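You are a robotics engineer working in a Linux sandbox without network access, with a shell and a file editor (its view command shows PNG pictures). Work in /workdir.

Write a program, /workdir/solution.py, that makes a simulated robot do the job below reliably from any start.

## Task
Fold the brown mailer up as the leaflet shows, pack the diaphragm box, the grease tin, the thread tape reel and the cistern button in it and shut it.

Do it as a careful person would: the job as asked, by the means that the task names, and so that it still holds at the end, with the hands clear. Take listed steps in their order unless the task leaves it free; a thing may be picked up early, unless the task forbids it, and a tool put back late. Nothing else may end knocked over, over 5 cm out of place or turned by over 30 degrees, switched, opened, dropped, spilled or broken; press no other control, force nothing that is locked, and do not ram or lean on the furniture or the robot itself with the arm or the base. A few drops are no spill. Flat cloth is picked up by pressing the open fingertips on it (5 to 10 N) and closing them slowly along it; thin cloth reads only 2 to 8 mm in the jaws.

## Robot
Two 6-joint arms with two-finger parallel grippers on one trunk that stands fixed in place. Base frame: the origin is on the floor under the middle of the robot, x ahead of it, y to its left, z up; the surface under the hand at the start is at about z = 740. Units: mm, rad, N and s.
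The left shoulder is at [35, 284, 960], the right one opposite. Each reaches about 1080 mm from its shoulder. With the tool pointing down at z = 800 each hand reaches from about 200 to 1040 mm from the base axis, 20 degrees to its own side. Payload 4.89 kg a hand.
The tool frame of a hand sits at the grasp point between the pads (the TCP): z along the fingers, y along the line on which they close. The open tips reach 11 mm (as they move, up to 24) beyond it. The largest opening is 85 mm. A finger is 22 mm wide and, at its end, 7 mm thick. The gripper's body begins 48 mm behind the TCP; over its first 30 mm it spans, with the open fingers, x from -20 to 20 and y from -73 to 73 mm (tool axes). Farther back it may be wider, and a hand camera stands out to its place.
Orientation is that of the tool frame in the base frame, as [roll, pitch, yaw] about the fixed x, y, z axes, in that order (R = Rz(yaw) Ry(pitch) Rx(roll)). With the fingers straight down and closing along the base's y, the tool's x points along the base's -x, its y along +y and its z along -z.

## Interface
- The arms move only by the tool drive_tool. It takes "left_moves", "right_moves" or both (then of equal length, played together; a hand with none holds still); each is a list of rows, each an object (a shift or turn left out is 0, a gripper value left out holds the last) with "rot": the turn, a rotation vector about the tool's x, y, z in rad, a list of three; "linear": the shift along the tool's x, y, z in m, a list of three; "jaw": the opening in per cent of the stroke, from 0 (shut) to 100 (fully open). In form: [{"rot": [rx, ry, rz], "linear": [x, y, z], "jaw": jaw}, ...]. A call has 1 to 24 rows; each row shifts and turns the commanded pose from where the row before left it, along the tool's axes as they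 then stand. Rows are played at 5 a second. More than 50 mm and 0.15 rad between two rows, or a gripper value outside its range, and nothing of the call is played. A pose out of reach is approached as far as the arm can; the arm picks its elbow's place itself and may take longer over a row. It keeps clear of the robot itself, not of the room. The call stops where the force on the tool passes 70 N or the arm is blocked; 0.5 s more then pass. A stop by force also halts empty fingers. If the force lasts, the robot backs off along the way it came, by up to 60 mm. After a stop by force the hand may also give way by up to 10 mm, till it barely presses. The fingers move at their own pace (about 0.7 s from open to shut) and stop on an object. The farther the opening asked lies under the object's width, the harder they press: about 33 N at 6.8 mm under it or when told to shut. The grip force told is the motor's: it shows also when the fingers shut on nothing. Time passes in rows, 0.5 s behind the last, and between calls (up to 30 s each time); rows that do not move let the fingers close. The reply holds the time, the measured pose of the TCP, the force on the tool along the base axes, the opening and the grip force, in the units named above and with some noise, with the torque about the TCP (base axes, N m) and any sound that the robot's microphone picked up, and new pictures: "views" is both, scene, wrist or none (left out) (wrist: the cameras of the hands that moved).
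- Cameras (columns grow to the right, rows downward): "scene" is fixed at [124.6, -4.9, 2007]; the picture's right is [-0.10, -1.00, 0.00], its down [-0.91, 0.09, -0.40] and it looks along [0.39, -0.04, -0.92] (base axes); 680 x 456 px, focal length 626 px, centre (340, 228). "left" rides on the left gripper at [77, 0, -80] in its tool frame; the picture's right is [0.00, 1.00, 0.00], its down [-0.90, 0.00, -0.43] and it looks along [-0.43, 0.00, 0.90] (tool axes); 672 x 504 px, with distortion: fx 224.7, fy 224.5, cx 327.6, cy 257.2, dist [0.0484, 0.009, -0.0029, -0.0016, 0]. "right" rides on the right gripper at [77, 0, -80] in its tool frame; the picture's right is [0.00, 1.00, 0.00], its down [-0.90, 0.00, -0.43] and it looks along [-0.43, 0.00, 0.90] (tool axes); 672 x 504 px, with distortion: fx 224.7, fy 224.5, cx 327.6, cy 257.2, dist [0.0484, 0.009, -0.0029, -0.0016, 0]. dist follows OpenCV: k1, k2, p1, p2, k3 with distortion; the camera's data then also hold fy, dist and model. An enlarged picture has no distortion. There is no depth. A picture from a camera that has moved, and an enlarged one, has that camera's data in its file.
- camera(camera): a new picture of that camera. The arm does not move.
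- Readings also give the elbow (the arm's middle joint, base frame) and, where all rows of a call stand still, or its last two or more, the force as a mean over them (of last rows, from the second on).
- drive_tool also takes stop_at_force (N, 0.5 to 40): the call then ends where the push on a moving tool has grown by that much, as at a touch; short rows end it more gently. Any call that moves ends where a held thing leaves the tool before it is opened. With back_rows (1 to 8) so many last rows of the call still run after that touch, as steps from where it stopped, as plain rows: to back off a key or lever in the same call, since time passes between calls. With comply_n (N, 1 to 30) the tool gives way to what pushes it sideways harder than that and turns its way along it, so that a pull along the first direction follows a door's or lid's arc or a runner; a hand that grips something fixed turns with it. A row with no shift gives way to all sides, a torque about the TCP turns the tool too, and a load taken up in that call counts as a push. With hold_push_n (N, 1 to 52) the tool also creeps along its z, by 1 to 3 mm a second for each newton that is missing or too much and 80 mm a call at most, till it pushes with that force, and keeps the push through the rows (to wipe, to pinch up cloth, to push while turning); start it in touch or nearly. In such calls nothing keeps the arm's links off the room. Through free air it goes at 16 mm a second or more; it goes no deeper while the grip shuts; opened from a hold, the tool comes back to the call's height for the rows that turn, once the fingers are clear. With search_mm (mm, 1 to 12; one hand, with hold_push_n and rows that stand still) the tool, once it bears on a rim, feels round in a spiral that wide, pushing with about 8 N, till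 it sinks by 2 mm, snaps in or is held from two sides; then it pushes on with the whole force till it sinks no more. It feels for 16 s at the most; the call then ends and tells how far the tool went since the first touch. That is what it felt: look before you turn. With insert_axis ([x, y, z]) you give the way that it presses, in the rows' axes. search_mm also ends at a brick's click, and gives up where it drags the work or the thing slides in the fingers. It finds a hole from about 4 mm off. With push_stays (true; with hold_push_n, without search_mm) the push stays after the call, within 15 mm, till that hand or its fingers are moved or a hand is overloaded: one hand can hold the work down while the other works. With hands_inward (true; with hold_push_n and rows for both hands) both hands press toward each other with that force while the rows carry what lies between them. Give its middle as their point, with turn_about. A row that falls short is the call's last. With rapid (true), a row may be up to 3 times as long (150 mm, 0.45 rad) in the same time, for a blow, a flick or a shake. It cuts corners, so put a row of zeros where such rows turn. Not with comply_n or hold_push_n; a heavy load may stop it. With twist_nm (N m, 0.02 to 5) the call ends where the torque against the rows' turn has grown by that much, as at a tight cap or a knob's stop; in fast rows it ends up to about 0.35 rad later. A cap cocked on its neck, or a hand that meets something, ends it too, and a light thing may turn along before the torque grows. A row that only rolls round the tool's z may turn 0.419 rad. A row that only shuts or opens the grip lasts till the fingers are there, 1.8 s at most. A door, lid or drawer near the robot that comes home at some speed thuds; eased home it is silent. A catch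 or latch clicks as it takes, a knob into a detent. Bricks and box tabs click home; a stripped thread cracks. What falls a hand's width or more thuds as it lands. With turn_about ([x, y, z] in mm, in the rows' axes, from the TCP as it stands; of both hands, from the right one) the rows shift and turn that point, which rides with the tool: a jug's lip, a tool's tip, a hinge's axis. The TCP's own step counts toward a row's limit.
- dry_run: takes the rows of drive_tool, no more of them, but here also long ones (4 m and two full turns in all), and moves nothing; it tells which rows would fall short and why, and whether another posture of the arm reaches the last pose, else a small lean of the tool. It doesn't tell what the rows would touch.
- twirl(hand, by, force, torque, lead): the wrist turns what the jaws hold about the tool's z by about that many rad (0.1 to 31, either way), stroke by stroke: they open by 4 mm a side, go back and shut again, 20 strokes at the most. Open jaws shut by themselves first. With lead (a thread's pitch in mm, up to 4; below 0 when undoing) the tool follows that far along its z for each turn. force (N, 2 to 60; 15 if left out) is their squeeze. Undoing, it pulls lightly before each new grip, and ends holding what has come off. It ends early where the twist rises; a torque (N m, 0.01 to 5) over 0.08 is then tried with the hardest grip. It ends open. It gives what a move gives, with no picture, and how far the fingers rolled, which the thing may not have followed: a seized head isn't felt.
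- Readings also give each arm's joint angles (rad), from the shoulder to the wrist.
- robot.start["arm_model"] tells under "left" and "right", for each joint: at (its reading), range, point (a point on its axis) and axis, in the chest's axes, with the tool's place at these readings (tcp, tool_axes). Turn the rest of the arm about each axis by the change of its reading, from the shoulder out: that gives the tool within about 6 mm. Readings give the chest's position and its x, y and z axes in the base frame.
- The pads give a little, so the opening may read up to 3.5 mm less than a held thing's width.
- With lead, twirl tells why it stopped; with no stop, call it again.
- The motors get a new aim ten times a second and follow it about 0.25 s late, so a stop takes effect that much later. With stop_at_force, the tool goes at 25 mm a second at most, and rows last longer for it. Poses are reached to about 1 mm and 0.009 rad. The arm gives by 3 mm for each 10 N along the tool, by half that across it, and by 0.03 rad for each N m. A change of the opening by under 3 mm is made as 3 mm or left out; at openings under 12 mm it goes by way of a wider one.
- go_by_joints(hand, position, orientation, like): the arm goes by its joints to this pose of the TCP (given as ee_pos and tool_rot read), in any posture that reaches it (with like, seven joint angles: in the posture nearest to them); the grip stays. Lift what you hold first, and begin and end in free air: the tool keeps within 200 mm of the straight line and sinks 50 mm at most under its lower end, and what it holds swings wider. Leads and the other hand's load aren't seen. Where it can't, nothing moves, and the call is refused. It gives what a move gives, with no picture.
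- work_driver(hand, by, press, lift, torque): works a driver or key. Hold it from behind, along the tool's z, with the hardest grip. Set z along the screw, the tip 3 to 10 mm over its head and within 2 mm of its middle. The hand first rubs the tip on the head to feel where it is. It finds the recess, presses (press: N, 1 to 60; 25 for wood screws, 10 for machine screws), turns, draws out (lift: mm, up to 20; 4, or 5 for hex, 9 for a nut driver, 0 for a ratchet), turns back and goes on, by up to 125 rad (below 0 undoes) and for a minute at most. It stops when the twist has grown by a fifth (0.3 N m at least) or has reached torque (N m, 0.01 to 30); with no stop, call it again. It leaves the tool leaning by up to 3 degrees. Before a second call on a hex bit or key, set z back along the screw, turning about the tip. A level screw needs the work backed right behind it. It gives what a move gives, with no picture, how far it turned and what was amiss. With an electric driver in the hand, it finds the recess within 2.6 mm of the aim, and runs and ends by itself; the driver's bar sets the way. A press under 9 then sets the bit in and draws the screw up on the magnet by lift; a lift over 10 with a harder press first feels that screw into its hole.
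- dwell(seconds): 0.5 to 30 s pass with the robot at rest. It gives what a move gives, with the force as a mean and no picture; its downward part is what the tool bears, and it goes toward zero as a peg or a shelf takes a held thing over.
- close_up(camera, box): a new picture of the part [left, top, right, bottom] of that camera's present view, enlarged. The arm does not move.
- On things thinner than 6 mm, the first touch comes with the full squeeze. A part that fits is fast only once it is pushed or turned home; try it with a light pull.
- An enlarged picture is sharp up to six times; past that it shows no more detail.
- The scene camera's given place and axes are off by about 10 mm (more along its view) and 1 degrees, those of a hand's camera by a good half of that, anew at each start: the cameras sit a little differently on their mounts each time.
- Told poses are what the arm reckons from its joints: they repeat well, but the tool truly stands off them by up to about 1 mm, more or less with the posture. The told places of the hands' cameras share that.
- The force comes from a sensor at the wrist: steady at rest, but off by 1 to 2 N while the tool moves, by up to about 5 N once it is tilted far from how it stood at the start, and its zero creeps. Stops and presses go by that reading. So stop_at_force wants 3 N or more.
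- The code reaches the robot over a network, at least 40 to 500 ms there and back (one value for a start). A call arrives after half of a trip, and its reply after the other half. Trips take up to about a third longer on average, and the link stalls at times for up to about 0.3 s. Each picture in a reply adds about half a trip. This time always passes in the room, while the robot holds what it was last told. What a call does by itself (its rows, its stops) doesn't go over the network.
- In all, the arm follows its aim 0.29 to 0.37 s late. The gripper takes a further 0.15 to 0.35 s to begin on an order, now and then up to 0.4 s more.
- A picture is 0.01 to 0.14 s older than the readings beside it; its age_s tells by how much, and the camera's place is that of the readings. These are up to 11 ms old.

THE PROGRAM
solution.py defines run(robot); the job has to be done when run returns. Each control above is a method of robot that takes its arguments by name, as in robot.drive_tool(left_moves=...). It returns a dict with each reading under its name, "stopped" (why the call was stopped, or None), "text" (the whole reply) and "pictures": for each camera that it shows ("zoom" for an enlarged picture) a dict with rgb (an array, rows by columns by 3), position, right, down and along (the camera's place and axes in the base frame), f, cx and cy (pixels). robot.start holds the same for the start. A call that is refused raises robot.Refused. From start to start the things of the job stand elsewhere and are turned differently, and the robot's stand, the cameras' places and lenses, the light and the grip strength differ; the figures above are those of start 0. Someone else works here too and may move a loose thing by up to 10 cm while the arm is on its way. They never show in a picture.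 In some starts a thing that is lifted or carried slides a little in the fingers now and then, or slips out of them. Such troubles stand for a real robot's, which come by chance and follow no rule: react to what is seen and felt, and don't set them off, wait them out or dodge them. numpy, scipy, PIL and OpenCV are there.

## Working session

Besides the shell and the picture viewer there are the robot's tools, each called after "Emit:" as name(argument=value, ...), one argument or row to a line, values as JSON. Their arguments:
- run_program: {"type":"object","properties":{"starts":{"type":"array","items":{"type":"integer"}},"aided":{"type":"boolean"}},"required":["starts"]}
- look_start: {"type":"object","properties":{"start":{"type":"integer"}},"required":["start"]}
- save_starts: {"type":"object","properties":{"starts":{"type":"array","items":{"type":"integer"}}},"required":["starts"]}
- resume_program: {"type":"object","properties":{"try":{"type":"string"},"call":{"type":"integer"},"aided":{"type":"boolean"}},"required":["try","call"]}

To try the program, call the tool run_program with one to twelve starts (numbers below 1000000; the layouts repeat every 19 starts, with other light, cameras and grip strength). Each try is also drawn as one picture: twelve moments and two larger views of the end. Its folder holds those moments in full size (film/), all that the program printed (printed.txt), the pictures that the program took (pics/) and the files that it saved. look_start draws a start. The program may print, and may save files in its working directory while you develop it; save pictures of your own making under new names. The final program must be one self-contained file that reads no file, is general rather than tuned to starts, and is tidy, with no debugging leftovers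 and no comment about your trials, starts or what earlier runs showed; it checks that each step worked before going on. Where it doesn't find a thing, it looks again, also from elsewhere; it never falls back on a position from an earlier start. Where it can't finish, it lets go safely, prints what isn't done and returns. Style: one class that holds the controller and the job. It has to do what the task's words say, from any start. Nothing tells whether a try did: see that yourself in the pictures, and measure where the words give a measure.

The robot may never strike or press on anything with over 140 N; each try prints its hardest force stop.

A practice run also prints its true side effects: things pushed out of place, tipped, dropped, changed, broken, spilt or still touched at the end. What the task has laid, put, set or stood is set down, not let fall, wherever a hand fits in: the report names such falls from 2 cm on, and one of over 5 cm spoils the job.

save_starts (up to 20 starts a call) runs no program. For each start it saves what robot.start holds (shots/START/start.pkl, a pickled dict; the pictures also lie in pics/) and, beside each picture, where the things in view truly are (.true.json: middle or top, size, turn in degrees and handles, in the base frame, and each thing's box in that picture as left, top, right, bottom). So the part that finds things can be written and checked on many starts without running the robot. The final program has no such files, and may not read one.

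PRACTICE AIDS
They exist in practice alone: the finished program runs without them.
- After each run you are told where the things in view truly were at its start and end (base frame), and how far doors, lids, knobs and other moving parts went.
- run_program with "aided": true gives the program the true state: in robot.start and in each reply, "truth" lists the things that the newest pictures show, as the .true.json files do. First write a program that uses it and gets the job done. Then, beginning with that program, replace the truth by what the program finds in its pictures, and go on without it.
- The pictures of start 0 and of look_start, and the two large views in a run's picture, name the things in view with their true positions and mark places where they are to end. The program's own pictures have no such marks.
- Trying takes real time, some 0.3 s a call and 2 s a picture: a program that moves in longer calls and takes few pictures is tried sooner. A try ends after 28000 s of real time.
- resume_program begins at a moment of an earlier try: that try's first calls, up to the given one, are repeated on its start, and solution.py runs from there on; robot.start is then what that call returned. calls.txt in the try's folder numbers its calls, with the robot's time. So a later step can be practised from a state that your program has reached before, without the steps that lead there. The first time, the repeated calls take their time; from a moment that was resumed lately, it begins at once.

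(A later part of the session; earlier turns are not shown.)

```bash
cd /workdir; sed -n 420,830p dev/main.py
```

```text
        match = dict(panel=panel, point=point + CARD * Z * upper, normal=normal, found=drop.max(1) > 5,
                     pixel=pixel + offset[:, None] * normal)
        return {key: values[keep] for key, values in match.items()}

    def fit(self, views, shape, spread, calibrate=False):
        """Fits the quantities in spread, and on demand the cameras' mounts, to the card's border in the views.

        Returns the shape and the share of its silhouette that was found in the pictures."""
        names = list(spread)
        prior = np.r_[[shape[name] for name in names], np.zeros(12 * calibrate)]
        scale = np.r_[list(spread.values()), [5, 5, 8, .6, .6, .6] * 2 * calibrate]
        state = prior.copy()

        def unpack(state):
            mounts = dict(zip(HANDS, state[-12:].reshape(2, 6))) if calibrate else self.mounts
            return {**shape, **dict(zip(names, state))}, mounts

        def misses(state):
            trial, mounts = unpack(state)
            return np.concatenate([np.sum((self.project(view, placed(trial, m['panel'], m['point']), mounts) - m['pixel']) * m['normal'], 1)
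                                   for view, m in zip(views, matches)])

        for reach in (14, 10, 6, 4, 3, 3):
            trial, self.mounts = unpack(state)
            matches = [self.match_rim(view, trial, reach) for view in views]
            found, miss = np.concatenate([m['found'] for m in matches]), misses(state)
            slopes = 100 * np.array([misses(state + .01 * step) - miss for step in np.eye(len(state))]).T
            change = np.zeros(len(state))
            for width in (reach / 2, reach / 3, reach / 4, reach / 4):
                weight = found / (1 + ((miss + slopes @ change) / width) ** 2) ** 2 / 4
                change = np.linalg.solve(slopes.T * weight @ slopes + np.diag(scale ** -2.),
                                         (prior - state) / scale ** 2 - slopes.T @ (weight * miss))
            state = state + change
        shape, self.mounts = unpack(state)
        return shape, np.sum(found & (abs(miss) < 2)) / max(40, len(miss))

    def search_blank(self, views):
        """The rough pose of the flat blank anywhere on the table."""
        xs, ys = np.arange(-600., 600, 4), np.arange(150., 1250, 4)
        card, seen = self.lay_out(views, lambda view: np.float32(view['card'] > .2), xs, ys, CARD)
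        votes = ((2 * card - 1) * seen).sum(0) / np.maximum(1, seen.sum(0))
        best = -np.inf,
        for yaw in range(-180, 180, 4):
            inside = np.zeros((131, 131), np.uint8)
            for _, _, _, outline in PANELS.values():
                cv2.fillPoly(inside, [np.int32(((outline - MIDDLE) @ turn(Z, yaw).T)[:, 1::-1] * 4 + 65 * 16)], 1, shift=4)
            template = 2. * inside - cv2.dilate(inside, np.ones((11, 11), np.uint8))
            _, score, _, (column, row) = cv2.minMaxLoc(correlate(votes, template))
            best = max(best, (score, yaw, xs[row], ys[column]))
        x, y, _ = vec(*best[2:], 0) - turn(Z, best[1]) @ MIDDLE
        return {**dict.fromkeys(PANELS, 0.), 'x': x, 'y': y, 'yaw': float(best[1])}

    def search_edge(self, views):
        """The y of the table's front edge: its wooden face seen from in front, a step in colour from behind."""
        xs, ys = np.arange(-360., 360, 4), np.arange(270., 760, .5)
        images, seen = self.lay_out(views, lambda view: np.log(view['rgb'] + 10), xs, ys, 0)
        step = (images[:, :, :-8] - images[:, :, 8:]).reshape(len(views), 18, 10, -1, 3).mean(2)
        seen = (seen[:, :, :-8] & seen[:, :, 8:]).reshape(len(views), 18, 10, -1).all(2)
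        ys = ys[4:-4]
        in_front = np.array([view['position'][1] < ys - 30 for view in views])[:, None]
        votes = np.tanh(np.where(in_front, step[..., 0] - step[..., 2], np.linalg.norm(step, axis=3)) / .3) * seen
        score = (votes.sum(0) / (seen.sum(0) + .5)).mean(0)
        return ys[score.argmax()] if score.max() > .25 else None

    @staticmethod
    def tint(name, rgb):
        """How much each pixel has of the thing's own colour; for the bright metal button, of any other's."""
        r, g, b = np.moveaxis(rgb, -1, 0)
        amounts = {REEL: r - g - abs(g - b), TIN: 2 * g - b - r, BOX: b - r}
        amount = amounts.get(name, np.max(list(amounts.values()), 0))
        return np.clip(7 * amount / (rgb.max(-1) + 15) - 1.4, 0, 1)

    def match_thing(self, name, views, centre, span, cell):
        """Score, place and turn of the best match for a thing's top within span of centre, on centre's level."""
        half = int(44 / cell)
        xs, ys = (c + cell * np.arange(-half - s // cell, half + s // cell + 1) for c, s in zip(centre, span))
        images, seen = self.lay_out(views, lambda view: view['rgb'], xs, ys, centre[2] + OUTLINE_LEVEL[name])
        edges, colour, total = 0, 0, .02
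        for view, image, visible in zip(views, images, seen):
            x, y, z = view['position']
            weight = cv2.erode(np.uint8(visible), np.ones((5, 5))) * (9e4 / ((xs[:, None] - x) ** 2 + (ys - y) ** 2 + (z - 20) ** 2)) ** 2
            level = cv2.GaussianBlur(np.log(image + 10), (0, 0), .8)
            slope = (cv2.Sobel(level, -1, 0, 1) + 1j * cv2.Sobel(level, -1, 1, 0)) / (8 * cell)
            edges = edges + weight * (slope ** 2).sum(2) / ((abs(slope) ** 2).sum(2) + .0012 / cell)
            colour, total = colour + weight * self.tint(name, image), total + weight
        edges, colour = edges / total, colour / total
        u, v = np.mgrid[-half:half + 1, -half:half + 1] * cell
        best = -np.inf,
        for yaw in np.arange(0, 180, 3 * cell) if name == BOX else [0.]:
            if name == BOX:
                a, b = abs(u * cos(yaw) + v * sin(yaw)) - BOX_LENGTH / 2, abs(v * cos(yaw) - u * sin(yaw)) - WIDTH[name] / 2
                outside, normal = np.maximum(a, b), math.radians(yaw) + np.pi / 2 * (b > a)
            else:
                outside, normal = np.hypot(u, v) - WIDTH[name] / 2, np.arctan2(v, u)
            line = np.exp(-(outside / max(1., .6 * cell)) ** 2)
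            score = (correlate(edges.real, line * np.cos(2 * normal)) + correlate(edges.imag, line * np.sin(2 * normal))) / line.sum()
            share = correlate(colour, (outside < -1) / np.sum(outside < -1))
            score *= np.clip({BUTTON: 1.3 - 3 * share, BOX: 8 * share}.get(name, 2 * share), 0, 1)
            _, peak, _, (column, row) = cv2.minMaxLoc(score[half:-half, half:-half])
            best = max(best, (peak, xs[half + row], ys[half + column], yaw))
        return best[0], vec(best[1], best[2], centre[2]), best[3]

    def spot(self, name, views, centres=None, span=(600, 290)):
        """Notes where a thing lies if the views show it near one of the centres, else anywhere on the table."""
        score, place, yaw = max((self.match_thing(name, views, centre, span, 2.) for centre in centres or [vec(0, self.edge + 300, 0)]),
                                key=lambda match: match[0])
        if score > .45:
            score, place, yaw = self.match_thing(name, views, place, (5, 5), .7)
        if score > .5:
            self.things[name] = place, yaw
        return score > .5

    # ---------------------------------------------------------------- finding

    def survey(self):
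        """Finds the blank, calibrates the hand cameras on its outline, and finds the edge and the things."""
        for attempt in range(3):
            centre = vec(40 * attempt, -20 * attempt, 20 * attempt)
            views = self.look_from(centre, 200, 380, 260) + self.look_from(centre, 230, 700, 310)
            self.shape = self.search_blank(views)
            for pose in (150, -20, 230, 90), (150, 20, 230), (150, -40, 110):
                views += self.look_from(self.middle(), *pose)
            self.shape, agreement = self.fit(views, self.search_blank(views), dict(x=50, y=50, yaw=20), calibrate=True)
            self.edge = self.search_edge(views)
            if agreement > .85 and self.edge:
                break
        else:
            raise RuntimeError("the blank or the table's edge was not found")
        for name in WIDTH:
            if not self.spot(name, views):
                self.find(name)

    def find(self, name):
        """Looks round the table for a thing."""
        centre = vec(WORK_X, self.edge, 0)
        for x, y, z, side, back in ((200, 170, 270, 0, 0), (400, 170, 270, 0, 0), (380, 310, 300, 0, -15),
                                    (160, 310, 320, 0, -15), (380, 30, 270, 0, 0), (420, 250, 270, -15, 0)):
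            if self.spot(name, self.look_from(centre, x, y, z, 0, side, back)):
                return
        raise RuntimeError(f'the {name} was not found')

    def flat(self):
        return not any(self.shape[name] for name in PANELS)

    def middle(self):
        origin, axes = panel_frames(self.shape)['base']
        return origin + axes @ MIDDLE

    def recognise(self, views, ranges):
        """Fits the mailer to the views, first where it is expected and then ever farther from there."""
        changing = [name for names, _ in ranges for name in np.ravel(names)]
        spread = {name: 6 if name in changing else 2 for name in list(PANELS)[1:] if self.shape[name] or name in changing}
        spread.update(x=20, y=20, yaw=10)
        for steps in ((), (4, 2), (20, 8, 3)):
            shape = self.scan(views, self.shape, ranges)
            for step in steps:
                shifts = step * np.arange(-6, 7)
                shape = self.scan(views, shape, [(('x', 'y'), product(shape['x'] + shifts, shape['y'] + shifts)),
                                                 ('yaw', shape['yaw'] + shifts / 3), *ranges])
            shape, _ = self.fit(views, shape, spread)
            shape = self.scan(views, dict(self.shape, x=shape['x'], y=shape['y'], yaw=shape['yaw']), ranges)
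            shape, agreement = self.fit(views, shape, spread)
            if agreement > .7:
                self.shape = shape
                return True
        return False

    def observe(self, *ranges):
        """Measures the mailer's pose and its folds; ranges holds (panels, angles) for folds that may have changed."""
        flat = self.flat() and not ranges
        height, lean = (100, 48) if self.shape['lid'] > 80 else (215, 22)
        for raised in (0, 70):
            centre = self.middle() - 30 * Y if flat else vec(self.shape['x'], self.shape['y'], 0)
            ready = [[(centre + (s * 185, -15, 170), attitude(0, s * 22), 0)] for s in SIDES]
            self.use_table_frame()
            if not flat:
                self.move(*ready)
            views = self.look_from(centre, 190, 60, height + raised, side=lean)
            if not flat:
                self.move(*ready)
            if self.recognise(views, ranges):
                self.use_mailer_frame()
                return views
            if flat:
                self.shape = self.search_blank(views)
        raise RuntimeError('the mailer was not recognised')

    # ---------------------------------------------------------------- taking and setting down

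    def clearance(self, name, tip, R, width):
        """The least room between the open hand at a thing and the other things or the mailer."""
        fingers = [tip + s * (width / 2 + 7) * R[:, 1] for s in SIDES]
        room = [np.linalg.norm((finger - place)[:2]) - 12 - (35 if other == BOX else WIDTH[other] / 2)
                for other, (place, _) in self.things.items() if other != name and place[2] + HEIGHT[other] > tip[2]
                for finger in fingers]
        card = placed(self.shape, *RIM[:2])
        card = card[card[:, 2] > 8]
        balls = [((0, s * y, -z), radius) for s in SIDES for y, z, radius in ((width / 2 + 6, 25, 12), (50, 80, 22))]
        for centre, radius in balls + [((70, 0, -110), 35), ((0, 0, -160), 62)]:
            room += list(np.linalg.norm(card - tip - R @ centre, axis=1) - radius)
        return min(room, default=99)

    def choose_grasp(self, name, leans, lengthwise):
        """Hand, axes and width of the best grasp that is within reach, or None."""
        place, yaw = self.things[name]
        hand = HANDS[int(place[0] > WORK_X)]
        away = place - SHOULDERS[hand]
        facing = math.degrees(math.atan2(-away[0], away[1]))
        if name == BOX:
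            ways = [(wrap(yaw + 90 * k), WIDTH[BOX] if k % 2 else BOX_LENGTH) for k in range(4) if k % 2 or lengthwise]
        else:
            ways = [(spin, WIDTH[name]) for spin in range(-90, 91, 15)]
        best, least = None, np.inf
        for spin, width in ways:
            for lean in leans:
                R = turn(Z, spin) @ attitude(back=-lean)
                room = self.clearance(name, place + 7 * Z, R, width + 22)
                cost = abs(spin - facing / 2) / 10 + lean + width + 5 * max(0, 12 - room)
                if abs(spin) <= 105 and room > -3 and spare_reach(hand, place + 7 * Z, R) > 0 and cost < least:
                    best, least = (hand, R, width), cost
        return best

    def pick(self, name, depth, leans, lengthwise=False):
        """Takes a thing with the fingertips depth above its foot; gives hand and width, or None for no grasp."""
        for _ in range(6):
            grasp = self.choose_grasp(name, leans, lengthwise)
            if not grasp:
                return None
            (hand, R, width), (place, yaw) = grasp, self.things[name]
            self.approach(hand, place, R, width + 22)
            if not self.spot(name, self.look(hand), [place], (120, 120)):
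                self.find(name)
                continue
            if np.linalg.norm(self.things[name][0] - place) > 10 or abs(wrap(2 * (self.things[name][1] - yaw))) > 20:
                continue
            R, place = turn(Z, wrap(2 * (self.things[name][1] - yaw)) / 2) @ R, self.things[name][0]
            self.go(hand, (place + 50 * Z, R), (place + 27 * Z, R))
            if self.go(hand, (place + depth * Z, R), speed=25, stop_at_force=7):
                self.go(hand, (place + depth * Z, R, width + 4))
                if abs(self.grip(hand, width - 8) - width + 1) < 3.5:
                    self.carrying = hand
                    return hand, width
                self.grip(hand, width + 22)
            self.go(hand, (place + 75 * Z, R), speed=100)
        raise RuntimeError(f'the {name} could not be taken')

    def approach(self, hand, place, R, width):
        """Brings one open hand over a place on the table, round the mailer, and the other out of its way."""
        self.use_table_frame()
        paths = []
        for other, side in zip(HANDS, SIDES):
            here = self.tip(other)[0]
            path = [((here[0], here[1], max(here[2], 75)), None)]
            if other == hand:
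                path += [(place + 75 * Z + max(0, here[2] - 130) * Z, R, width), (place + 75 * Z, R)]
            elif side * (here[0] - place[0]) < 330:
                path += [((place[0] + side * 340, self.edge + 100, 220), attitude())]
            paths.append(path)
        self.move(*paths)

    def check_held(self, name, hand, width):
        if abs(self.now[hand + '_grip_width'] - width + 1) > 4.5:
            raise RuntimeError(f'the {name} slipped out')

    def set_down(self, name, hand, width, tip):
        """Lowers the held thing till it touches, with the fingertips near tip, and opens the hand."""
        self.go(hand, (tip + 10 * Z, None), speed=80)
        self.check_held(name, hand, width)
        self.go(hand, (tip - 5 * Z, None), speed=10, stop_at_force=4)
        self.carrying = None
        self.go(hand, (self.tip(hand)[0] + .5 * Z, None))
        self.grip(hand, width + 8)

    def in_the_way(self, places):
        """Which places the blank sweeps over on its way to the edge, or the hands need for folding."""
        near = abs(places[:, 0] - WORK_X) < 270
        if self.flat():
            rim = np.vstack([RIM[1][::3], [(x, y, 0) for x, y in oblong(-160, 160, -75, 75)]]) - MIDDLE
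            for middle, yaw in self.blank_route():
                near |= np.linalg.norm(places[:, None] - middle - rim @ turn(Z, yaw).T, axis=2).min(1) < 62
        return near

    def park(self, name):
        """Sets a thing aside where it is out of the way and easy to take."""
        for _ in range(4):
            try:
                held = self.pick(name, 5, (PACKING_LEAN, 20, 28), lengthwise=True)
                if not held:
                    break
                (hand, width), start = held, self.things[name][0]
                tip, R = self.tip(hand)
                side = SIDES[HANDS.index(hand)]
                spots = np.array([(WORK_X + side * x, self.edge + y, 0) for x in range(290, 560, 10) for y in range(70, 291, 10)])
                cost = np.linalg.norm(spots - start, axis=1) + abs(spots[:, 0] - WORK_X) / 2
                for shift in (0, 12 * X, -12 * X, 12 * Y, -12 * Y):
                    cost += 1000 * self.in_the_way(spots + shift)
                for other, (place, _) in self.things.items():
                    cost += 50 * (other != name) * np.maximum(0, 98 - np.linalg.norm(spots - place, axis=1))
                spot = spots[cost.argmin()]
                spin = math.degrees(math.atan2(-R[1, 1], -R[0, 1]))
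                self.go(hand, (tip + 30 * Z, R), speed=100)
                self.go(hand, ((tip[0], min(tip[1], self.edge + 300), tip[2] + 30), R), (spot + 35 * Z, turn(Z, -spin) @ R), speed=160)
                self.set_down(name, hand, width, spot + 5 * Z)
                self.things[name] = spot, self.things[name][1] - spin
                self.go(hand, (spot + 75 * Z, None, width + 22))
                if self.spot(name, self.look(hand), [spot], (30, 30)):
                    return
            except RuntimeError as error:
                print(f'Setting the {name} aside:', error)
                self.withdraw()
        raise RuntimeError(f'the {name} could not be set aside')

    # ---------------------------------------------------------------- bringing the blank to the edge

    def blank_route(self):
        """The blank's middle and yaw, step by step: toward the edge, along it, round, and out over it."""
        (x, y, _), yaw = self.middle(), wrap(self.shape['yaw'] - 15) + 15
        turning = WORK_X + 2 * max(0, self.edge - 530) * (yaw < -85), self.edge + 150
        stations = vec((x, y, yaw), (x, turning[1], yaw), (*turning, yaw), (*turning, 0), (WORK_X, self.edge + OVER_EDGE + MIDDLE[1], 0))
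        return [(vec(x, y, 0), yaw) for a, b in zip(stations, stations[1:])
                for x, y, yaw in np.linspace(a, b, 1 + math.ceil(max(abs(b - a) / (20, 20, 5))))[1:]]

    def skimming(self, point, R):
        """The pose of shut fingers that skim the table at a point, just high enough to pass over its edge."""
        return against(vec(*point[:2], np.interp(point[1] - self.edge, (0, 30), (1, -.4))), Z, R), R

    def shove(self, holds, route):
        """Sets each shut hand against the card's edge at a hold (tip, way out, axes) and takes it along a route."""
        shape, start = self.shape, self.middle()
        self.move(*[[(p + out + 110 * Z, R, 0)] for p, out, R in holds], rate=42)
        if self.flat():
            self.shape, agreement = self.fit(self.look(*HANDS), shape, dict(x=10, y=10, yaw=5))
            moved, self.shape = np.linalg.norm(self.middle() - start), shape
            if agreement < .35 or moved > 10:
                return
        self.move(*[[(p + out + 10 * Z, R)] for p, out, R in holds])
        self.use_table_frame()
        way = [(start, shape['yaw'], 1), (start, shape['yaw'], 0)] + [(middle, yaw, 0) for middle, yaw in route]
        self.move(*[[self.skimming(middle + turn(Z, yaw) @ (p + gap * out - MIDDLE), turn(Z, yaw) @ R) for middle, yaw, gap in way]
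                    for p, out, R in holds], stop_at_force=16)
        middle, yaw = route[-1]
        x, y, _ = middle - turn(Z, yaw) @ MIDDLE
        self.shape = {**shape, 'x': x, 'y': y, 'yaw': wrap(yaw)}
        self.move(*[[(self.tip(hand)[0] + turn(Z, yaw) @ out / 3 + z * Z, None) for z in (1, 110)] for hand, (_, out, _) in zip(HANDS, holds)])

    def draw_blank_in(self):
        """Presses on the blank with one hand and draws it nearer, for when it lies too far off for both."""
        start, R = self.middle() - 50 * Y + CARD * Z, attitude(back=-25)
        hand = HANDS[int(start[0] > 0)]
        self.approach(hand, start, R, 0)
        self.go(hand, (start + 15 * Z, R))
        self.press(hand, start, 10)
        end = self.tip(hand)[0] - 70 * Y
        self.go(hand, (end, R), speed=50)
        self.go(hand, (end + 100 * Z, R))

    def turn_blank(self):
        """Holds the blank between two diagonally opposite notches and takes it as far as the arms allow.

        The hold is loose where the fingers turn it by the short ears instead of the long linings."""
        self.use_mailer_frame()
        route, best, least = self.blank_route(), None, np.inf
        yaw = route[0][1]
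        for x, y in oblong(-1, 1, -1, 1):
            notch, out = vec(150.3 * x, 65.7 * y, 0), vec(11 * x, 11 * y, 0)
            slant = wrap(math.degrees(math.atan2(notch[1], notch[0])) + yaw)
            spare = min(spare_reach(hand, self.origin + self.axes @ (notch + out) * s, attitude()) for hand, s in zip(HANDS, SIDES))
            loose = x * y * yaw < 0
            part = [(middle, angle) for middle, angle in route
                    if abs(slant + angle - yaw) <= max(71, abs(slant)) + .1 and abs(angle) >= loose * min(28, abs(yaw) - .1)]
            cost = abs(part[-1][1]) + loose
            if abs(slant) < 76 and spare > 0 and cost < least:
                R = attitude(spin=0 if cos((yaw + part[-1][1]) / 2) > 0 else 180)
                best, least = ([(s * notch, s * out, R) for s in SIDES], part), cost
        if best:
            self.shove(*best)
        else:
            self.draw_blank_in()

    def square_up(self, play=3):
        """Pushes the two linings till the front wall's crease lies on the table's edge, within play."""
        for _ in range(4):
            self.use_mailer_frame()
            goal = vec(self.middle()[0], self.edge + OVER_EDGE + MIDDLE[1], 0)
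            ways = vec(*[self.edge + OVER_EDGE - (self.origin + self.axes @ (s * 174, 0, 0))[1] for s in SIDES])
            if abs(ways.mean()) < play and abs(ways[1] - ways[0]) < 4 * play:
                return
            ends = np.where(ways + .35 * ways[::-1] > 0, -1, 1)
            self.shove([(vec(s * 174, end * 63.2, 0), 12 * end * Y, attitude(0, s * 12)) for s, end in zip(SIDES, ends)], [(goal, 0.)])
            self.observe()
        raise RuntimeError("the mailer could not be set square at the table's edge")

    def place_blank(self):
        for _ in range(14):
            blocking = [name for name, (place, _) in self.things.items() if self.in_the_way(place[None])[0]]
            for name in blocking:
                self.park(name)
            if not blocking:
                if abs(wrap(self.shape['yaw'])) < 20 and abs(self.middle()[0] - WORK_X) < 20:
                    return self.square_up()
                self.attempt('Turning the blank', self.turn_blank)
            views = self.observe()
            for name in WIDTH:
                self.spot(name, views)
        raise RuntimeError("the blank could not be brought to the table's edge")

    # ---------------------------------------------------------------- folding the tray

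    def achieve(self, what, action, ranges, done):
        """Does a folding step, again and harder if need be, until the measured shape says that it is done."""
        for attempt in range(4):
```

```bash
cd /workdir; sed -n 830,1246p dev/main.py
```

```text
        for attempt in range(4):
            self.use_mailer_frame()
            self.attempt(what, action, attempt)
            self.observe(*ranges)
            if done(self.shape):
                return
        raise RuntimeError(f'{what} did not work')

    @staticmethod
    def behind_lid(angle, x=None, reach=None):
        """The right fingertip behind the back wall and the lid when these stand at angle."""
        R = attitude(-90, np.interp(angle, (50, 100), (55, 20)), np.interp(angle, (25, 80, 95, 140), (0, 36, 36, 0)))
        x = np.interp(angle, (20, 70, 100, 115), (104, 92, 40, 20)) if x is None else x
        reach = np.interp(angle, (70, 100, 120, 140), (112, 100, 95, 42)) if reach is None else reach
        out = vec(0, sin(angle), -cos(angle))
        return against(vec(x, 56.5 + reach * cos(angle), 1.5 + reach * sin(angle)) + 1.5 * out, out, R), R

    def way_from_lid(self):
        return [self.behind_lid(80, 70, 90), self.behind_lid(65, 110, 100),
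                ((170, 130, 100), attitude(-90, 45, 15)), ((210, 110, 130), attitude(-45, 30), 0)]

    def fold_back_wall(self, attempt):
        """Pressing on the overhang tips the lid up for a finger to get under it and fold it far over."""
        up, rod, leant, flank = attitude(), attitude(-90, 55), attitude(back=-18), attitude(-90, -18)
        self.square_up()
        self.move(left=[((0, -100, 120), up, 60), ((0, -100, 12), up)], right=[((190, 168, 120), rod, 0), ((155, 168, 30), rod)])
        self.go('left', ((0, -100, -7), up), speed=40)
        self.go('right', ((145, 168, 13), rod), ((106, 168, 13), rod), speed=100)
        self.go('left', ((0, -100, 3), up), speed=15)
        self.go('left', ((0, -100, 25), up), ((15, -12, 35), leant, 75))
        self.pin('left', (15, -12, CARD), 21)
        self.go('right', *[self.behind_lid(a) for a in (*range(10, 111, 10), *range(100, 39, -10))], speed=100)
        self.go('left', ((15, -12, 15), leant), ((15, -20, 40), leant), ((-172, -10, 50), flank), ((-172, 0, 15), flank), rate=42)
        self.pin('left', (-172, 0, CARD), 44)
        self.go('right', *[self.behind_lid(a) for a in range(50, 151, 10)], speed=100)
        self.press('right', self.behind_lid(155)[0], 33 + 6 * attempt)
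        self.wait(9)
        self.go('right', *[self.behind_lid(a, 20, 42 if a > 105 else 60) for a in range(150, 89, -10)], *self.way_from_lid(), speed=130)
        self.go('left', ((-172, 0, 30), flank), ((-172, -10, 120), flank, 0))

    def ease_lid_back(self, attempt):
        """The lid comes to rest leaning over the base, with its right wing bent by the lifting; this puts both right."""
        leant = attitude(back=-18)
        self.move(left=[((-60, -35, 130), leant, 75), ((0, -12, 35), leant)], right=[((215, 10, 150), attitude(-45, 45), 64)])
        self.pin('left', (0, -12, CARD), 21)
        self.clear_wing(1, 85 - 3 * attempt)
        self.unpin('left')

    @staticmethod
    def before_front_wall(angle, gap=0.):
        """The right fingertip under or before the front wall when that stands at angle."""
        lean = np.interp(angle, (70, 110), (20, 0))
        R, hinge = attitude(0, 17, -lean), vec(40, -56.5, 1.5)
        along, out = vec(0, -cos(angle), sin(angle)), vec(0, -sin(angle), -cos(angle))
        if angle < 90 - lean:
            face, down = vec(0, cos(lean), sin(lean)), vec(0, sin(lean), -cos(lean))
            return hinge + 48 * along + 1.5 * out + 14 * down - (11 + gap) * face, R
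        return against(hinge + np.interp(angle, (100, 160), (34, 42)) * along + (1.5 + gap) * out, out, R), R

    def fold_front_wall(self, attempt):
        post = attitude(0, -19, -11)
        start, R = self.before_front_wall(0, 10)
        self.square_up(5)
        self.move(left=[((-90, -15, 120), post, 0), ((-32, -2, 70), post), ((-32, 11, 20), post)],
                  right=[((200, -40, 150), attitude(0, 18), 0), (start + (20, -18, 100), attitude(0, 18, -15))])
        self.pin('left', (-32, 11, CARD), 40)
        self.go('right', (start + (0, -12, 25), R), (start, R), speed=120)
        self.go('right', *[self.before_front_wall(a) for a in range(0, 111, 10)], speed=55)
        self.go('right', *[self.before_front_wall(a) for a in range(120, 151, 10)], speed=15)
        self.press('right', self.before_front_wall(155)[0], 30 + 6 * attempt)
        self.wait(9)
        self.go('right', *[self.before_front_wall(a) for a in range(150, 69, -10)], self.before_front_wall(70, 15), speed=80)
        self.go('right', (self.before_front_wall(70, 15)[0] + (40, 0, 90), attitude(0, 20, -10)))
        self.unpin('left')

    @staticmethod
    def outside_ear(side, end, angle, gap=0.):
        """A fingertip outside an ear (end: -1 front, 1 back) when that is turned in by angle."""
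        if end > 0:
            R = attitude(0, side * 40, np.interp(angle, (35, 85), (0, -24)))
        else:
            R = attitude(0, side * np.interp(angle, (35, 80), (25, 40)))
        along, out = vec(side * cos(angle), -end * sin(angle), 0), vec(side * sin(angle), end * cos(angle), 0)
        hinge = vec(side * 89.8, end * 56.5, np.interp(angle, (35, 90), (10, 17)))
        return against(hinge + np.interp(angle, (0, 30, 60), (44, 40, 34)) * along + (1.5 + gap) * out, out, R), R

    def fold_ears(self, side):
        """Sweeps the front ear and then the back ear of one side right over, so that they spring back square."""
        work, other = HANDS[::-side]
        post, ears = attitude(0, -side * 14, -17), [f'{work} {end} ear' for end in ('front', 'back')]
        self.square_up(12)
        for end, ear in zip(SIDES, ears):
            angle = np.clip(self.shape[ear], -75, 0)
            start, R = self.outside_ear(side, end, angle, 26)
            if end < 0:
                self.move(**{other: [((-side * 60, -10, 110), post, 0), ((-side * 25, 6, 20), post)],
                             work: [(start + (side * 40, -10, 100), R, 0)]})
                self.pin(other, (-side * 25, 6, CARD), 28)
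            else:
                way = (side * 135, -10), (side * 172, 30), (side * 172, 120), (start[0], 120)
                self.go(work, *[((x, y, 22), R) for x, y in way], speed=130)
            self.go(work, (start, R))
            self.go(work, *[self.outside_ear(side, end, a) for a in np.linspace(angle, 162, 14)], speed=60)
            self.wait(2.5)
            self.go(work, *[self.outside_ear(side, end, a) for a in (145, 125, 105, 88)], speed=60)
            self.shape[ear] = 88.
        self.go(work, ((side * 140, 0, 30), None), ((side * 160, -10, 110), attitude(0, side * 25)), speed=120)
        self.unpin(other)

    def slide_tray(self, inset):
        """Takes the tray by its front wall and slides it, square to the edge, till its middle is inset behind that."""
        def slide(_):
            R = attitude(90, 8)
            self.go('right', ((60, -60, 120), R, 36), ((38, -60, 70), R), ((34, -59, 22), R), ((34, -56.5, 22), R, 6))
            self.grip('right', 0)
            self.shape.update(y=self.edge + inset, yaw=0.)
            self.use_mailer_frame()
            self.go('right', ((34, -56.5, 22), R), speed=70)
            self.grip('right', 30)
            self.go('right', ((44, -58, 110), R))

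        self.achieve('Sliding the tray', slide, (),
                     lambda shape: abs(shape['y'] - self.edge - inset) < inset / 10 + 3 and abs(shape['yaw']) < 5)

    @staticmethod
    def fork(side, x, y, z, lean, width=40.):
        """The open hand, leant outward, with its inner fingertip x from the tray's middle at height z."""
        reach = width / 2 + 3.75
        R = attitude(0, side * lean, np.interp(lean, (25, 55), (-10, 3)))
        return vec(side * (x + reach * cos(lean)), y, z - reach * sin(lean)), R, width

    def clear_wing(self, side, back):
        """Bends a wing back, out of the way of the side that rises before it, and pushes the back wall to that angle."""
        hand, R = HANDS[side > 0], attitude(-side * 90, side * 55)
        crease, out = vec(side * 81.9, 56.5, 112), side * 15 * X
        self.go(hand, ((side * 165, 48, 140), R, 64), ((side * 130, 48, 125), R), ((side * 97, 48, 112), R), (crease + out, R, 20), speed=130)
        self.grip(hand, 0)
        self.go(hand, *[(crease + turn(Z, side * a) @ out, turn(Z, side * a) @ R) for a in (12, 24, 36)])
        self.wait(1)
        self.go(hand, *[(crease + turn(Z, side * a) @ out, turn(Z, side * a) @ R) for a in (22, 10)])
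        self.grip(hand, 30)
        self.go(hand, (self.tip(hand)[0] + (13.5 + 112 * cos(back)) * Y, None), speed=40)
        self.go(hand, ((side * 100, 64, 114), None), ((side * 165, 68, 140), R), ((side * 215, 10, 140), attitude(-side * 45, side * 45)))
        self.shape[hand + ' wing'] = -10.

    def lift_side(self, side):
        """Stands a side up: a flat one from under its overhanging corner, one that has sprung back by its wall."""
        hand = HANDS[side > 0]
        if self.shape[hand + ' wall'] > 25:
            path = (170, 110, 45), (140, 78, 50), (95, 78, 50), (70, 72, 42)
            return self.go(hand, *[self.fork(side, x, 0, z, lean) for x, z, lean in path], speed=80)
        self.go(hand, self.fork(side, 220, -46, 120, 40, 0), self.fork(side, 220, -48, 25, 58, 0))
        self.go(hand, self.fork(side, 210, -48, -15, 58, 0), self.fork(side, 177, -48, -15, 58, 0), speed=100)
        path = []
        for a in range(0, 91, 10):
            off = np.interp(a, (0, 30, 90), (16, 6, 3))
            path.append(self.fork(side, 93.3 + 80 * cos(a) + off * sin(a), np.interp(a, (35, 80), (-46, 0)),
                                  1.5 + 80 * sin(a) - off * cos(a), 58, 40 * (a > 60)))
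        self.go(hand, *path, speed=80)
        self.go(hand, *[self.fork(side, x, 0, z, lean) for x, z, lean in ((84, 82, 58), (70, 78, 50), (61, 68, 40))], speed=50)

    def seat_lining(self, side):
        """Turns the lining down over the ears, pinches it till its tabs are over their slots and lets it sink in.

        The other hand eases its pressure during the pinch, so that the tray can follow the fingers."""
        (hand, other), up = HANDS[::-side], attitude(back=-10)
        pin, post = self.tip(other)
        path = (57, 56, 32), (56, 44, 20), (56, 32, 8), (57, 14, 0), (72, 13, -5)
        self.go(hand, *[self.fork(side, x, 0, z, lean) for x, z, lean in path], speed=50)
        self.go(other, (against((*pin[:2], CARD - 1), Z, post), post), speed=20)
        self.go(hand, ((side * 91, 0, 14), up, 22), speed=30)
        self.grip(hand, 0)
        self.go(other, (pin, post), speed=25)
        self.grip(hand, 20)
        self.go(hand, ((side * 97, 0, 14), up), speed=15)
        self.go(hand, ((side * 92, 0, 8), up), speed=7)
        self.grip(hand, 28)
        self.go(hand, ((side * 90, 0, 20), up), ((side * 89, -12, 72), up))

    def roll_side(self, side, attempt):
        """Rolls a side over the ears and presses on its top till both tabs have clicked home."""
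        work, other = HANDS[::-side]
        post, thumb = attitude(-side * 45, -side * 16, -9), attitude(side * 90, 0, -10)
        self.move(**{other: [((-side * 60, -10, 120), post, 0), ((-side * 32, 4, 20), post)]})
        self.pin(other, (-side * 38, 4, CARD), 33)
        if self.shape[work + ' wall'] < 80:
            back_is_free = self.shape[other + ' wall'] < 80
            if self.shape[work + ' wing'] > -5 or back_is_free and (attempt or self.shape['back'] > 90.3):
                self.clear_wing(side, 85 if back_is_free else 90)
            self.lift_side(side)
            self.seat_lining(side)
        self.go(work, ((side * 89, -22, 76), attitude(side * 45, 0, -12), 0), ((side * 88, -12, 72), thumb))
        for y, force in ((-7, 32), (-24, 42), (8, 42)):
            self.go(work, ((side * 88, y, 60), thumb), speed=60)
            self.press(work, (side * 87, y, 51), force)
            self.go(work, ((side * 88, y, 62), thumb), speed=60)
            if self.clicks > 1 or not self.clicks and not attempt:
                break
        self.go(work, ((side * 100, -15, 85), thumb), ((side * 150, -35, 120), attitude(side * 45, side * 15, -10)))
        self.unpin(other)
        if self.clicks:
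            self.shape.update(front=90., back=90.)

    def raise_walls(self):
        ears = [(f'{hand} {end} ear', range(-65, 16, 10)) for end in ('front', 'back') for hand in HANDS]
        self.achieve('Folding the back wall', self.fold_back_wall,
                     [('back', range(0, 121, 6)), ('lid', range(-6, 25, 3)), ('right wing', range(0, 41, 8)), *ears[2:]],
                     lambda shape: shape['back'] > 88)
        self.achieve('Easing the lid back', self.ease_lid_back, [('back', range(78, 103, 3)), ('right wing', range(-18, 23, 8))],
                     lambda shape: shape['back'] < 93.5)
        self.achieve('Folding the front wall', self.fold_front_wall,
                     [('front', range(0, 91, 6)), *ears[:2]], lambda shape: shape['front'] > 83)

    def turn_ears_in(self):
        for hand, side in zip(HANDS[::-1], SIDES[::-1]):
            ears = [f'{hand} {end} ear' for end in ('front', 'back')]
            self.achieve(f'Turning the {hand} ears in', lambda _: self.fold_ears(side),
                         [(ear, range(-80, 91, 10)) for ear in ears] + [('back', range(70, 101, 3))],
                         lambda shape: min(shape[ear] for ear in ears) > 55)

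    def roll_sides(self):
        states = [(wall, wall / 2, 0) for wall in range(0, 61, 10)] + [(50, 40, 30), (50, 40, 62), (90, 80, 99), (90, 90, 90)]
        self.slide_tray(16)
        for hand, side in zip(HANDS[::-1], SIDES[::-1]):
            self.clicks = 0
            self.achieve(f'Rolling the {hand} side', lambda attempt: self.roll_side(side, attempt),
                         [([f'{hand} {part}' for part in ('wall', 'top', 'lining')], states)],
                         lambda shape: self.clicks and shape[hand + ' wall'] > 80)
            self.shape.update({f'{hand} {part}': 90. for part in ('wall', 'top', 'lining')})
        self.slide_tray(90)

    # ---------------------------------------------------------------- packing

    def slot(self, name):
        """Where a thing's foot belongs, in the mailer's frame: the four lie in two stacks, clear of the wings and flap."""
        x, below = STACKS[name]
        return vec(x, 4, CARD + HEIGHT.get(below, 0))

    def in_frame(self, name):
        return self.axes.T @ (self.things[name][0] - self.origin)

    def stow(self, name):
        depth = 5 if STACKS[name][1] else 7.5
        held = self.pick(name, depth, (PACKING_LEAN,))
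        if not held:
            return self.park(name)
        (hand, width), R, goal = held, attitude(back=-PACKING_LEAN), self.slot(name)
        self.use_mailer_frame()
        tip = self.tip(hand)[0]
        if abs(tip[0]) > 100:
            side = np.sign(tip[0])
            self.go(hand, (tip + 30 * Z, None), speed=100)
            self.go(hand, ((side * 215, -15, 36), R), ((side * 145, -8, 72), R), speed=160)
        else:
            self.go(hand, ((tip[0], tip[1], 72), None), speed=100)
        self.go(hand, ((goal[0], goal[1], 70), R), speed=160)
        self.set_down(name, hand, width, goal + depth * Z)
        self.go(hand, ((goal[0], goal[1], 70), R))

    def draw_to_slot(self, name):
        """Presses on a thing that lies askew in the tray and draws it to its slot, or else to where it can be taken."""
        self.use_mailer_frame()
        place, goal, R = self.in_frame(name), self.slot(name), attitude(back=-18)
        if abs(place[2] - goal[2]) > 5:
            goal = self.slot(REEL)
        hand, side = HANDS[int(place[0] > 0)], SIDES[int(place[0] > 0)]
        top = vec(*np.clip(place[:2], (-55, -30), (55, 25)), place[2] + HEIGHT[name])
        above = top * (1, 1, 0) + 75 * Z
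        self.go(hand, ((side * 215, -20, 120), R, 0), (above, R), (top + 10 * Z, R))
        self.press(hand, top, 9)
        end = self.tip(hand)[0] + (goal - place) * (1, 1, 0)
        self.go(hand, (end, R), speed=20)
        self.go(hand, ((end[0], end[1], 75), R), speed=60)

    def seen_in_tray(self, name):
        """Looks into the tray from above and notes the thing's place if it is there."""
        self.use_mailer_frame()
        hand, side = min(zip(HANDS, SIDES), key=lambda pair: abs(self.tip(pair[0])[0][0]))
        R, here = attitude(back=-PACKING_LEAN), self.tip(hand)[0]
        if abs(here[0]) > 100:
            self.go(hand, ((here[0], here[1], max(here[2], 110)), None), ((side * max(215, abs(here[0])), -15, 130), R))
        views = []
        for x in (-15, 70):
            self.go(hand, ((side * x, 0, 105), R, 80))
            views += self.look(hand)
        self.go(hand, ((side * 215, -20, 120), R))
        return self.spot(name, views, [self.origin + (CARD + z) * Z for z in (0, HEIGHT.get(STACKS[name][1], 19))], (70, 40))

    def pack(self, name):
        action = self.stow
        for attempt in range(8):
            if not self.attempt(f'Packing the {name}', action, name):
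                self.observe()
            action = self.stow
            if not self.seen_in_tray(name):
                self.find(name)
                continue
            off = self.in_frame(name) - self.slot(name)
            if np.linalg.norm(off) < 8 + attempt:
                return
            if abs(off[2]) < 5 and attempt % 3 < 2 or not self.choose_grasp(name, (PACKING_LEAN,), False):
                action = self.draw_to_slot
        raise RuntimeError(f'the {name} could not be packed')

    # ---------------------------------------------------------------- the lid

    def use_lid_frame(self):
        """The mailer's frame as it would be if the lid stood exactly upright on a square tray."""
        p, R = panel_frames(self.shape)['lid']
        self.axes = R @ turn(X, -90)
        self.origin = p + R @ (0, 104.4, 1.5) - self.axes @ (0, 56.5, 49.4)

    def fold_wing(self, side):
        """Turns a wing in with the front finger and pinches it flat on the lid."""
        hand, R = HANDS[side > 0], attitude(-side * 90, side * 60)
        arc = [((side * (87.4 + 27 * cos(a) + 1.5 * sin(a)), 77.5 - 27 * sin(a) + 1.5 * cos(a), 98), R) for a in range(0, 91, 15)]
        self.go(hand, ((side * 150, 92, 115), R, 27), ((side * 114, 92, 98), R))
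        self.go(hand, *arc, ((side * 40, 50.5, 96), R), speed=60)
        self.go(hand, ((side * 40, 54, 96), R, 12))
        self.grip(hand, 0)

    @staticmethod
    def outside_flap(angle, gap=0.):
        R, along, out = attitude(0, -30), vec(0, -sin(angle), cos(angle)), vec(0, cos(angle), sin(angle))
        return against(vec(-5, 56.5, 159) + 31 * along + (1.5 + gap) * out, out, R), R

    def crease_lid(self, attempt):
        """The right hand holds the lid while the left folds the flap; then each hand creases a wing."""
        self.use_lid_frame()
        R, start = attitude(-90, 55), self.outside_flap(0, 16)
        self.move(left=[((-200, 20, 240), start[1], 0)], right=[((190, 20, 200), R, 44), ((150, 56.5, 175), R)])
        self.go('right', ((61, 56.5, 112), R), speed=100)
        self.grip('right', 0)
        self.go('left', (start[0] + (-60, 0, 50), None), start)
        self.go('left', *[self.outside_flap(a) for a in (*range(0, 121, 15), 125)], speed=60)
        self.wait(6)
        self.go('left', *[self.outside_flap(a) for a in (105, 85, 65)], self.outside_flap(60, 20),
                ((-170, 70, 200), attitude(45, -45)), speed=130)
        self.fold_wing(-1)
        self.grip('right', 30)
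        self.go('right', ((150, 56.5, 170), R))
        self.fold_wing(1)
        self.move(*[[((s * 42, 58.5 - width / 2, 97), None, width) for width in range(16, 45, 4)] + [((s * 42, 36.5, 97), None, 70)]
                    for s in SIDES])
        self.move(*[[((s * 140, 36.5, 120), None), ((s * 190, 10, 170), attitude(-s * 45, s * 30))] for s in SIDES])

    @staticmethod
    def on_lid(angle, gap=0.):
        """The open right hand with its front finger on the lid; from 60 degrees on, its rear one backs the tray."""
        lean = np.interp(angle, (0, 30, 60, 90), (8, 18, 40, 10))
        along, out, across = vec(0, -sin(angle), cos(angle)), vec(0, cos(angle), sin(angle)), vec(0, cos(lean), -sin(lean))
        reach = np.interp(angle, (0, 20, 40, 60, 75, 90), (86, 80, 66, 52.5, 55, 57))
        tip = vec(-10, 56.5, 49.4) + reach * along + (1.5 + gap) * out + across * (30 + 7.5 * (out @ across > 0))
        return tip + 4.1 * vec(0, sin(lean), cos(lean)), attitude(-90, 22, lean), 60

    @staticmethod
    def on_flap(lid, flap, reach=30., gap=0.):
        R, angle = attitude(0, -18, -33), lid + flap
        along, out = vec(0, -sin(angle), cos(angle)), vec(0, cos(angle), sin(angle))
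        return against(vec(-5, 56.5 - 109.6 * sin(lid), 49.4 + 109.6 * cos(lid)) + reach * along + (1.5 + gap) * out, out, R), R

    def tuck_lid_in(self, attempt):
        """The right hand lowers the lid while the left first holds the tray and then guides the flap inside."""
        start, (above, R), hold = self.on_lid(-8, gap=8), self.on_flap(58, 55, gap=14), attitude(-90, -22)
        self.move(left=[((-140, -15, 130), hold, 0), ((-100, -15, 75), hold), ((-96, -15, 58), hold)],
                  right=[(start[0] + (190, 0, 10), start[1], 60), (start[0] + (140, 0, 0), None), start])
        self.pin('left', (-96, -15, 51), 23)
        self.go('right', *[self.on_lid(a) for a in range(-8, 57, 8)], self.on_lid(62), speed=60)
        self.go('left', ((-97, -15, 58), hold), ((-115, -70, 72), attitude(-60, -25, -10)),
                ((-70, -115, above[2]), attitude(-20, -20, -25)), (above, R))
        self.go('left', *[self.on_flap(59, a) for a in range(60, 121, 10)], self.on_flap(59, 122), speed=60)
        for steps in (((64, 122, 28), (68, 121, 25)), ((73, 117, 17), (77, 112, 10))):
            self.move(left=[self.on_flap(*step) for step in steps], right=[self.on_lid(step[0] + 3) for step in steps], speed=30)
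        self.go('left', ((-15, -85, 68), R), ((-130, -90, 130), attitude(0, -18, -20)))
        self.go('right', self.on_lid(86), self.on_lid(90), self.on_lid(90, gap=-3.5), speed=25)
        self.wait(8)
        self.go('right', self.on_lid(90, gap=10), ((150, -40, 170), None))

    def prepare_lid(self):
        self.observe(('lid', range(-10, 21, 3)))
        wings = [hand + ' wing' for hand in HANDS]
        self.shape.update(dict.fromkeys(wings, 95.), flap=64.)
        self.achieve('Creasing the lid', self.crease_lid,
                     [('lid', range(-10, 21, 3)), ('flap', range(0, 101, 8))] + [(wing, (0, 20, 40, 100)) for wing in wings],
                     lambda shape: shape['flap'] > 40 and min(shape[wing] for wing in wings) > 60)

    def shut(self):
        self.shape.update(lid=90., flap=90.)
        self.achieve('Shutting the lid', self.tuck_lid_in, [('lid', range(0, 91, 5)), ('flap', range(50, 91, 10))],
                     lambda shape: shape['lid'] > 84)

    # ---------------------------------------------------------------- the job

    def work(self):
        steps = [('find the mailer and the things', self.survey),
                 ("bring the blank to the table's edge", self.place_blank),
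                 ('raise the front and back wall', self.raise_walls),
                 ('turn the ears in', self.turn_ears_in),
                 ('roll the side walls over', self.roll_sides),
                 *[(f'pack the {name}', lambda name=name: self.pack(name)) for name in STACKS],
                 ('fold the wings and the flap', self.prepare_lid),
                 ('shut the lid', self.shut)]
        for index, (_, step) in enumerate(steps):
            try:
                step()
            except (RuntimeError, self.robot.Refused) as error:
                print(f'Stopped: {error}. Not done:', '; '.join(what for what, _ in steps[index:]))
                try:
                    self.withdraw()
                except (RuntimeError, self.robot.Refused) as error:
                    print('The hands could not be drawn back:', error)
                return
        print('The mailer is folded, packed and shut.')


def run(robot):
    MailerPacker(robot).work()
```

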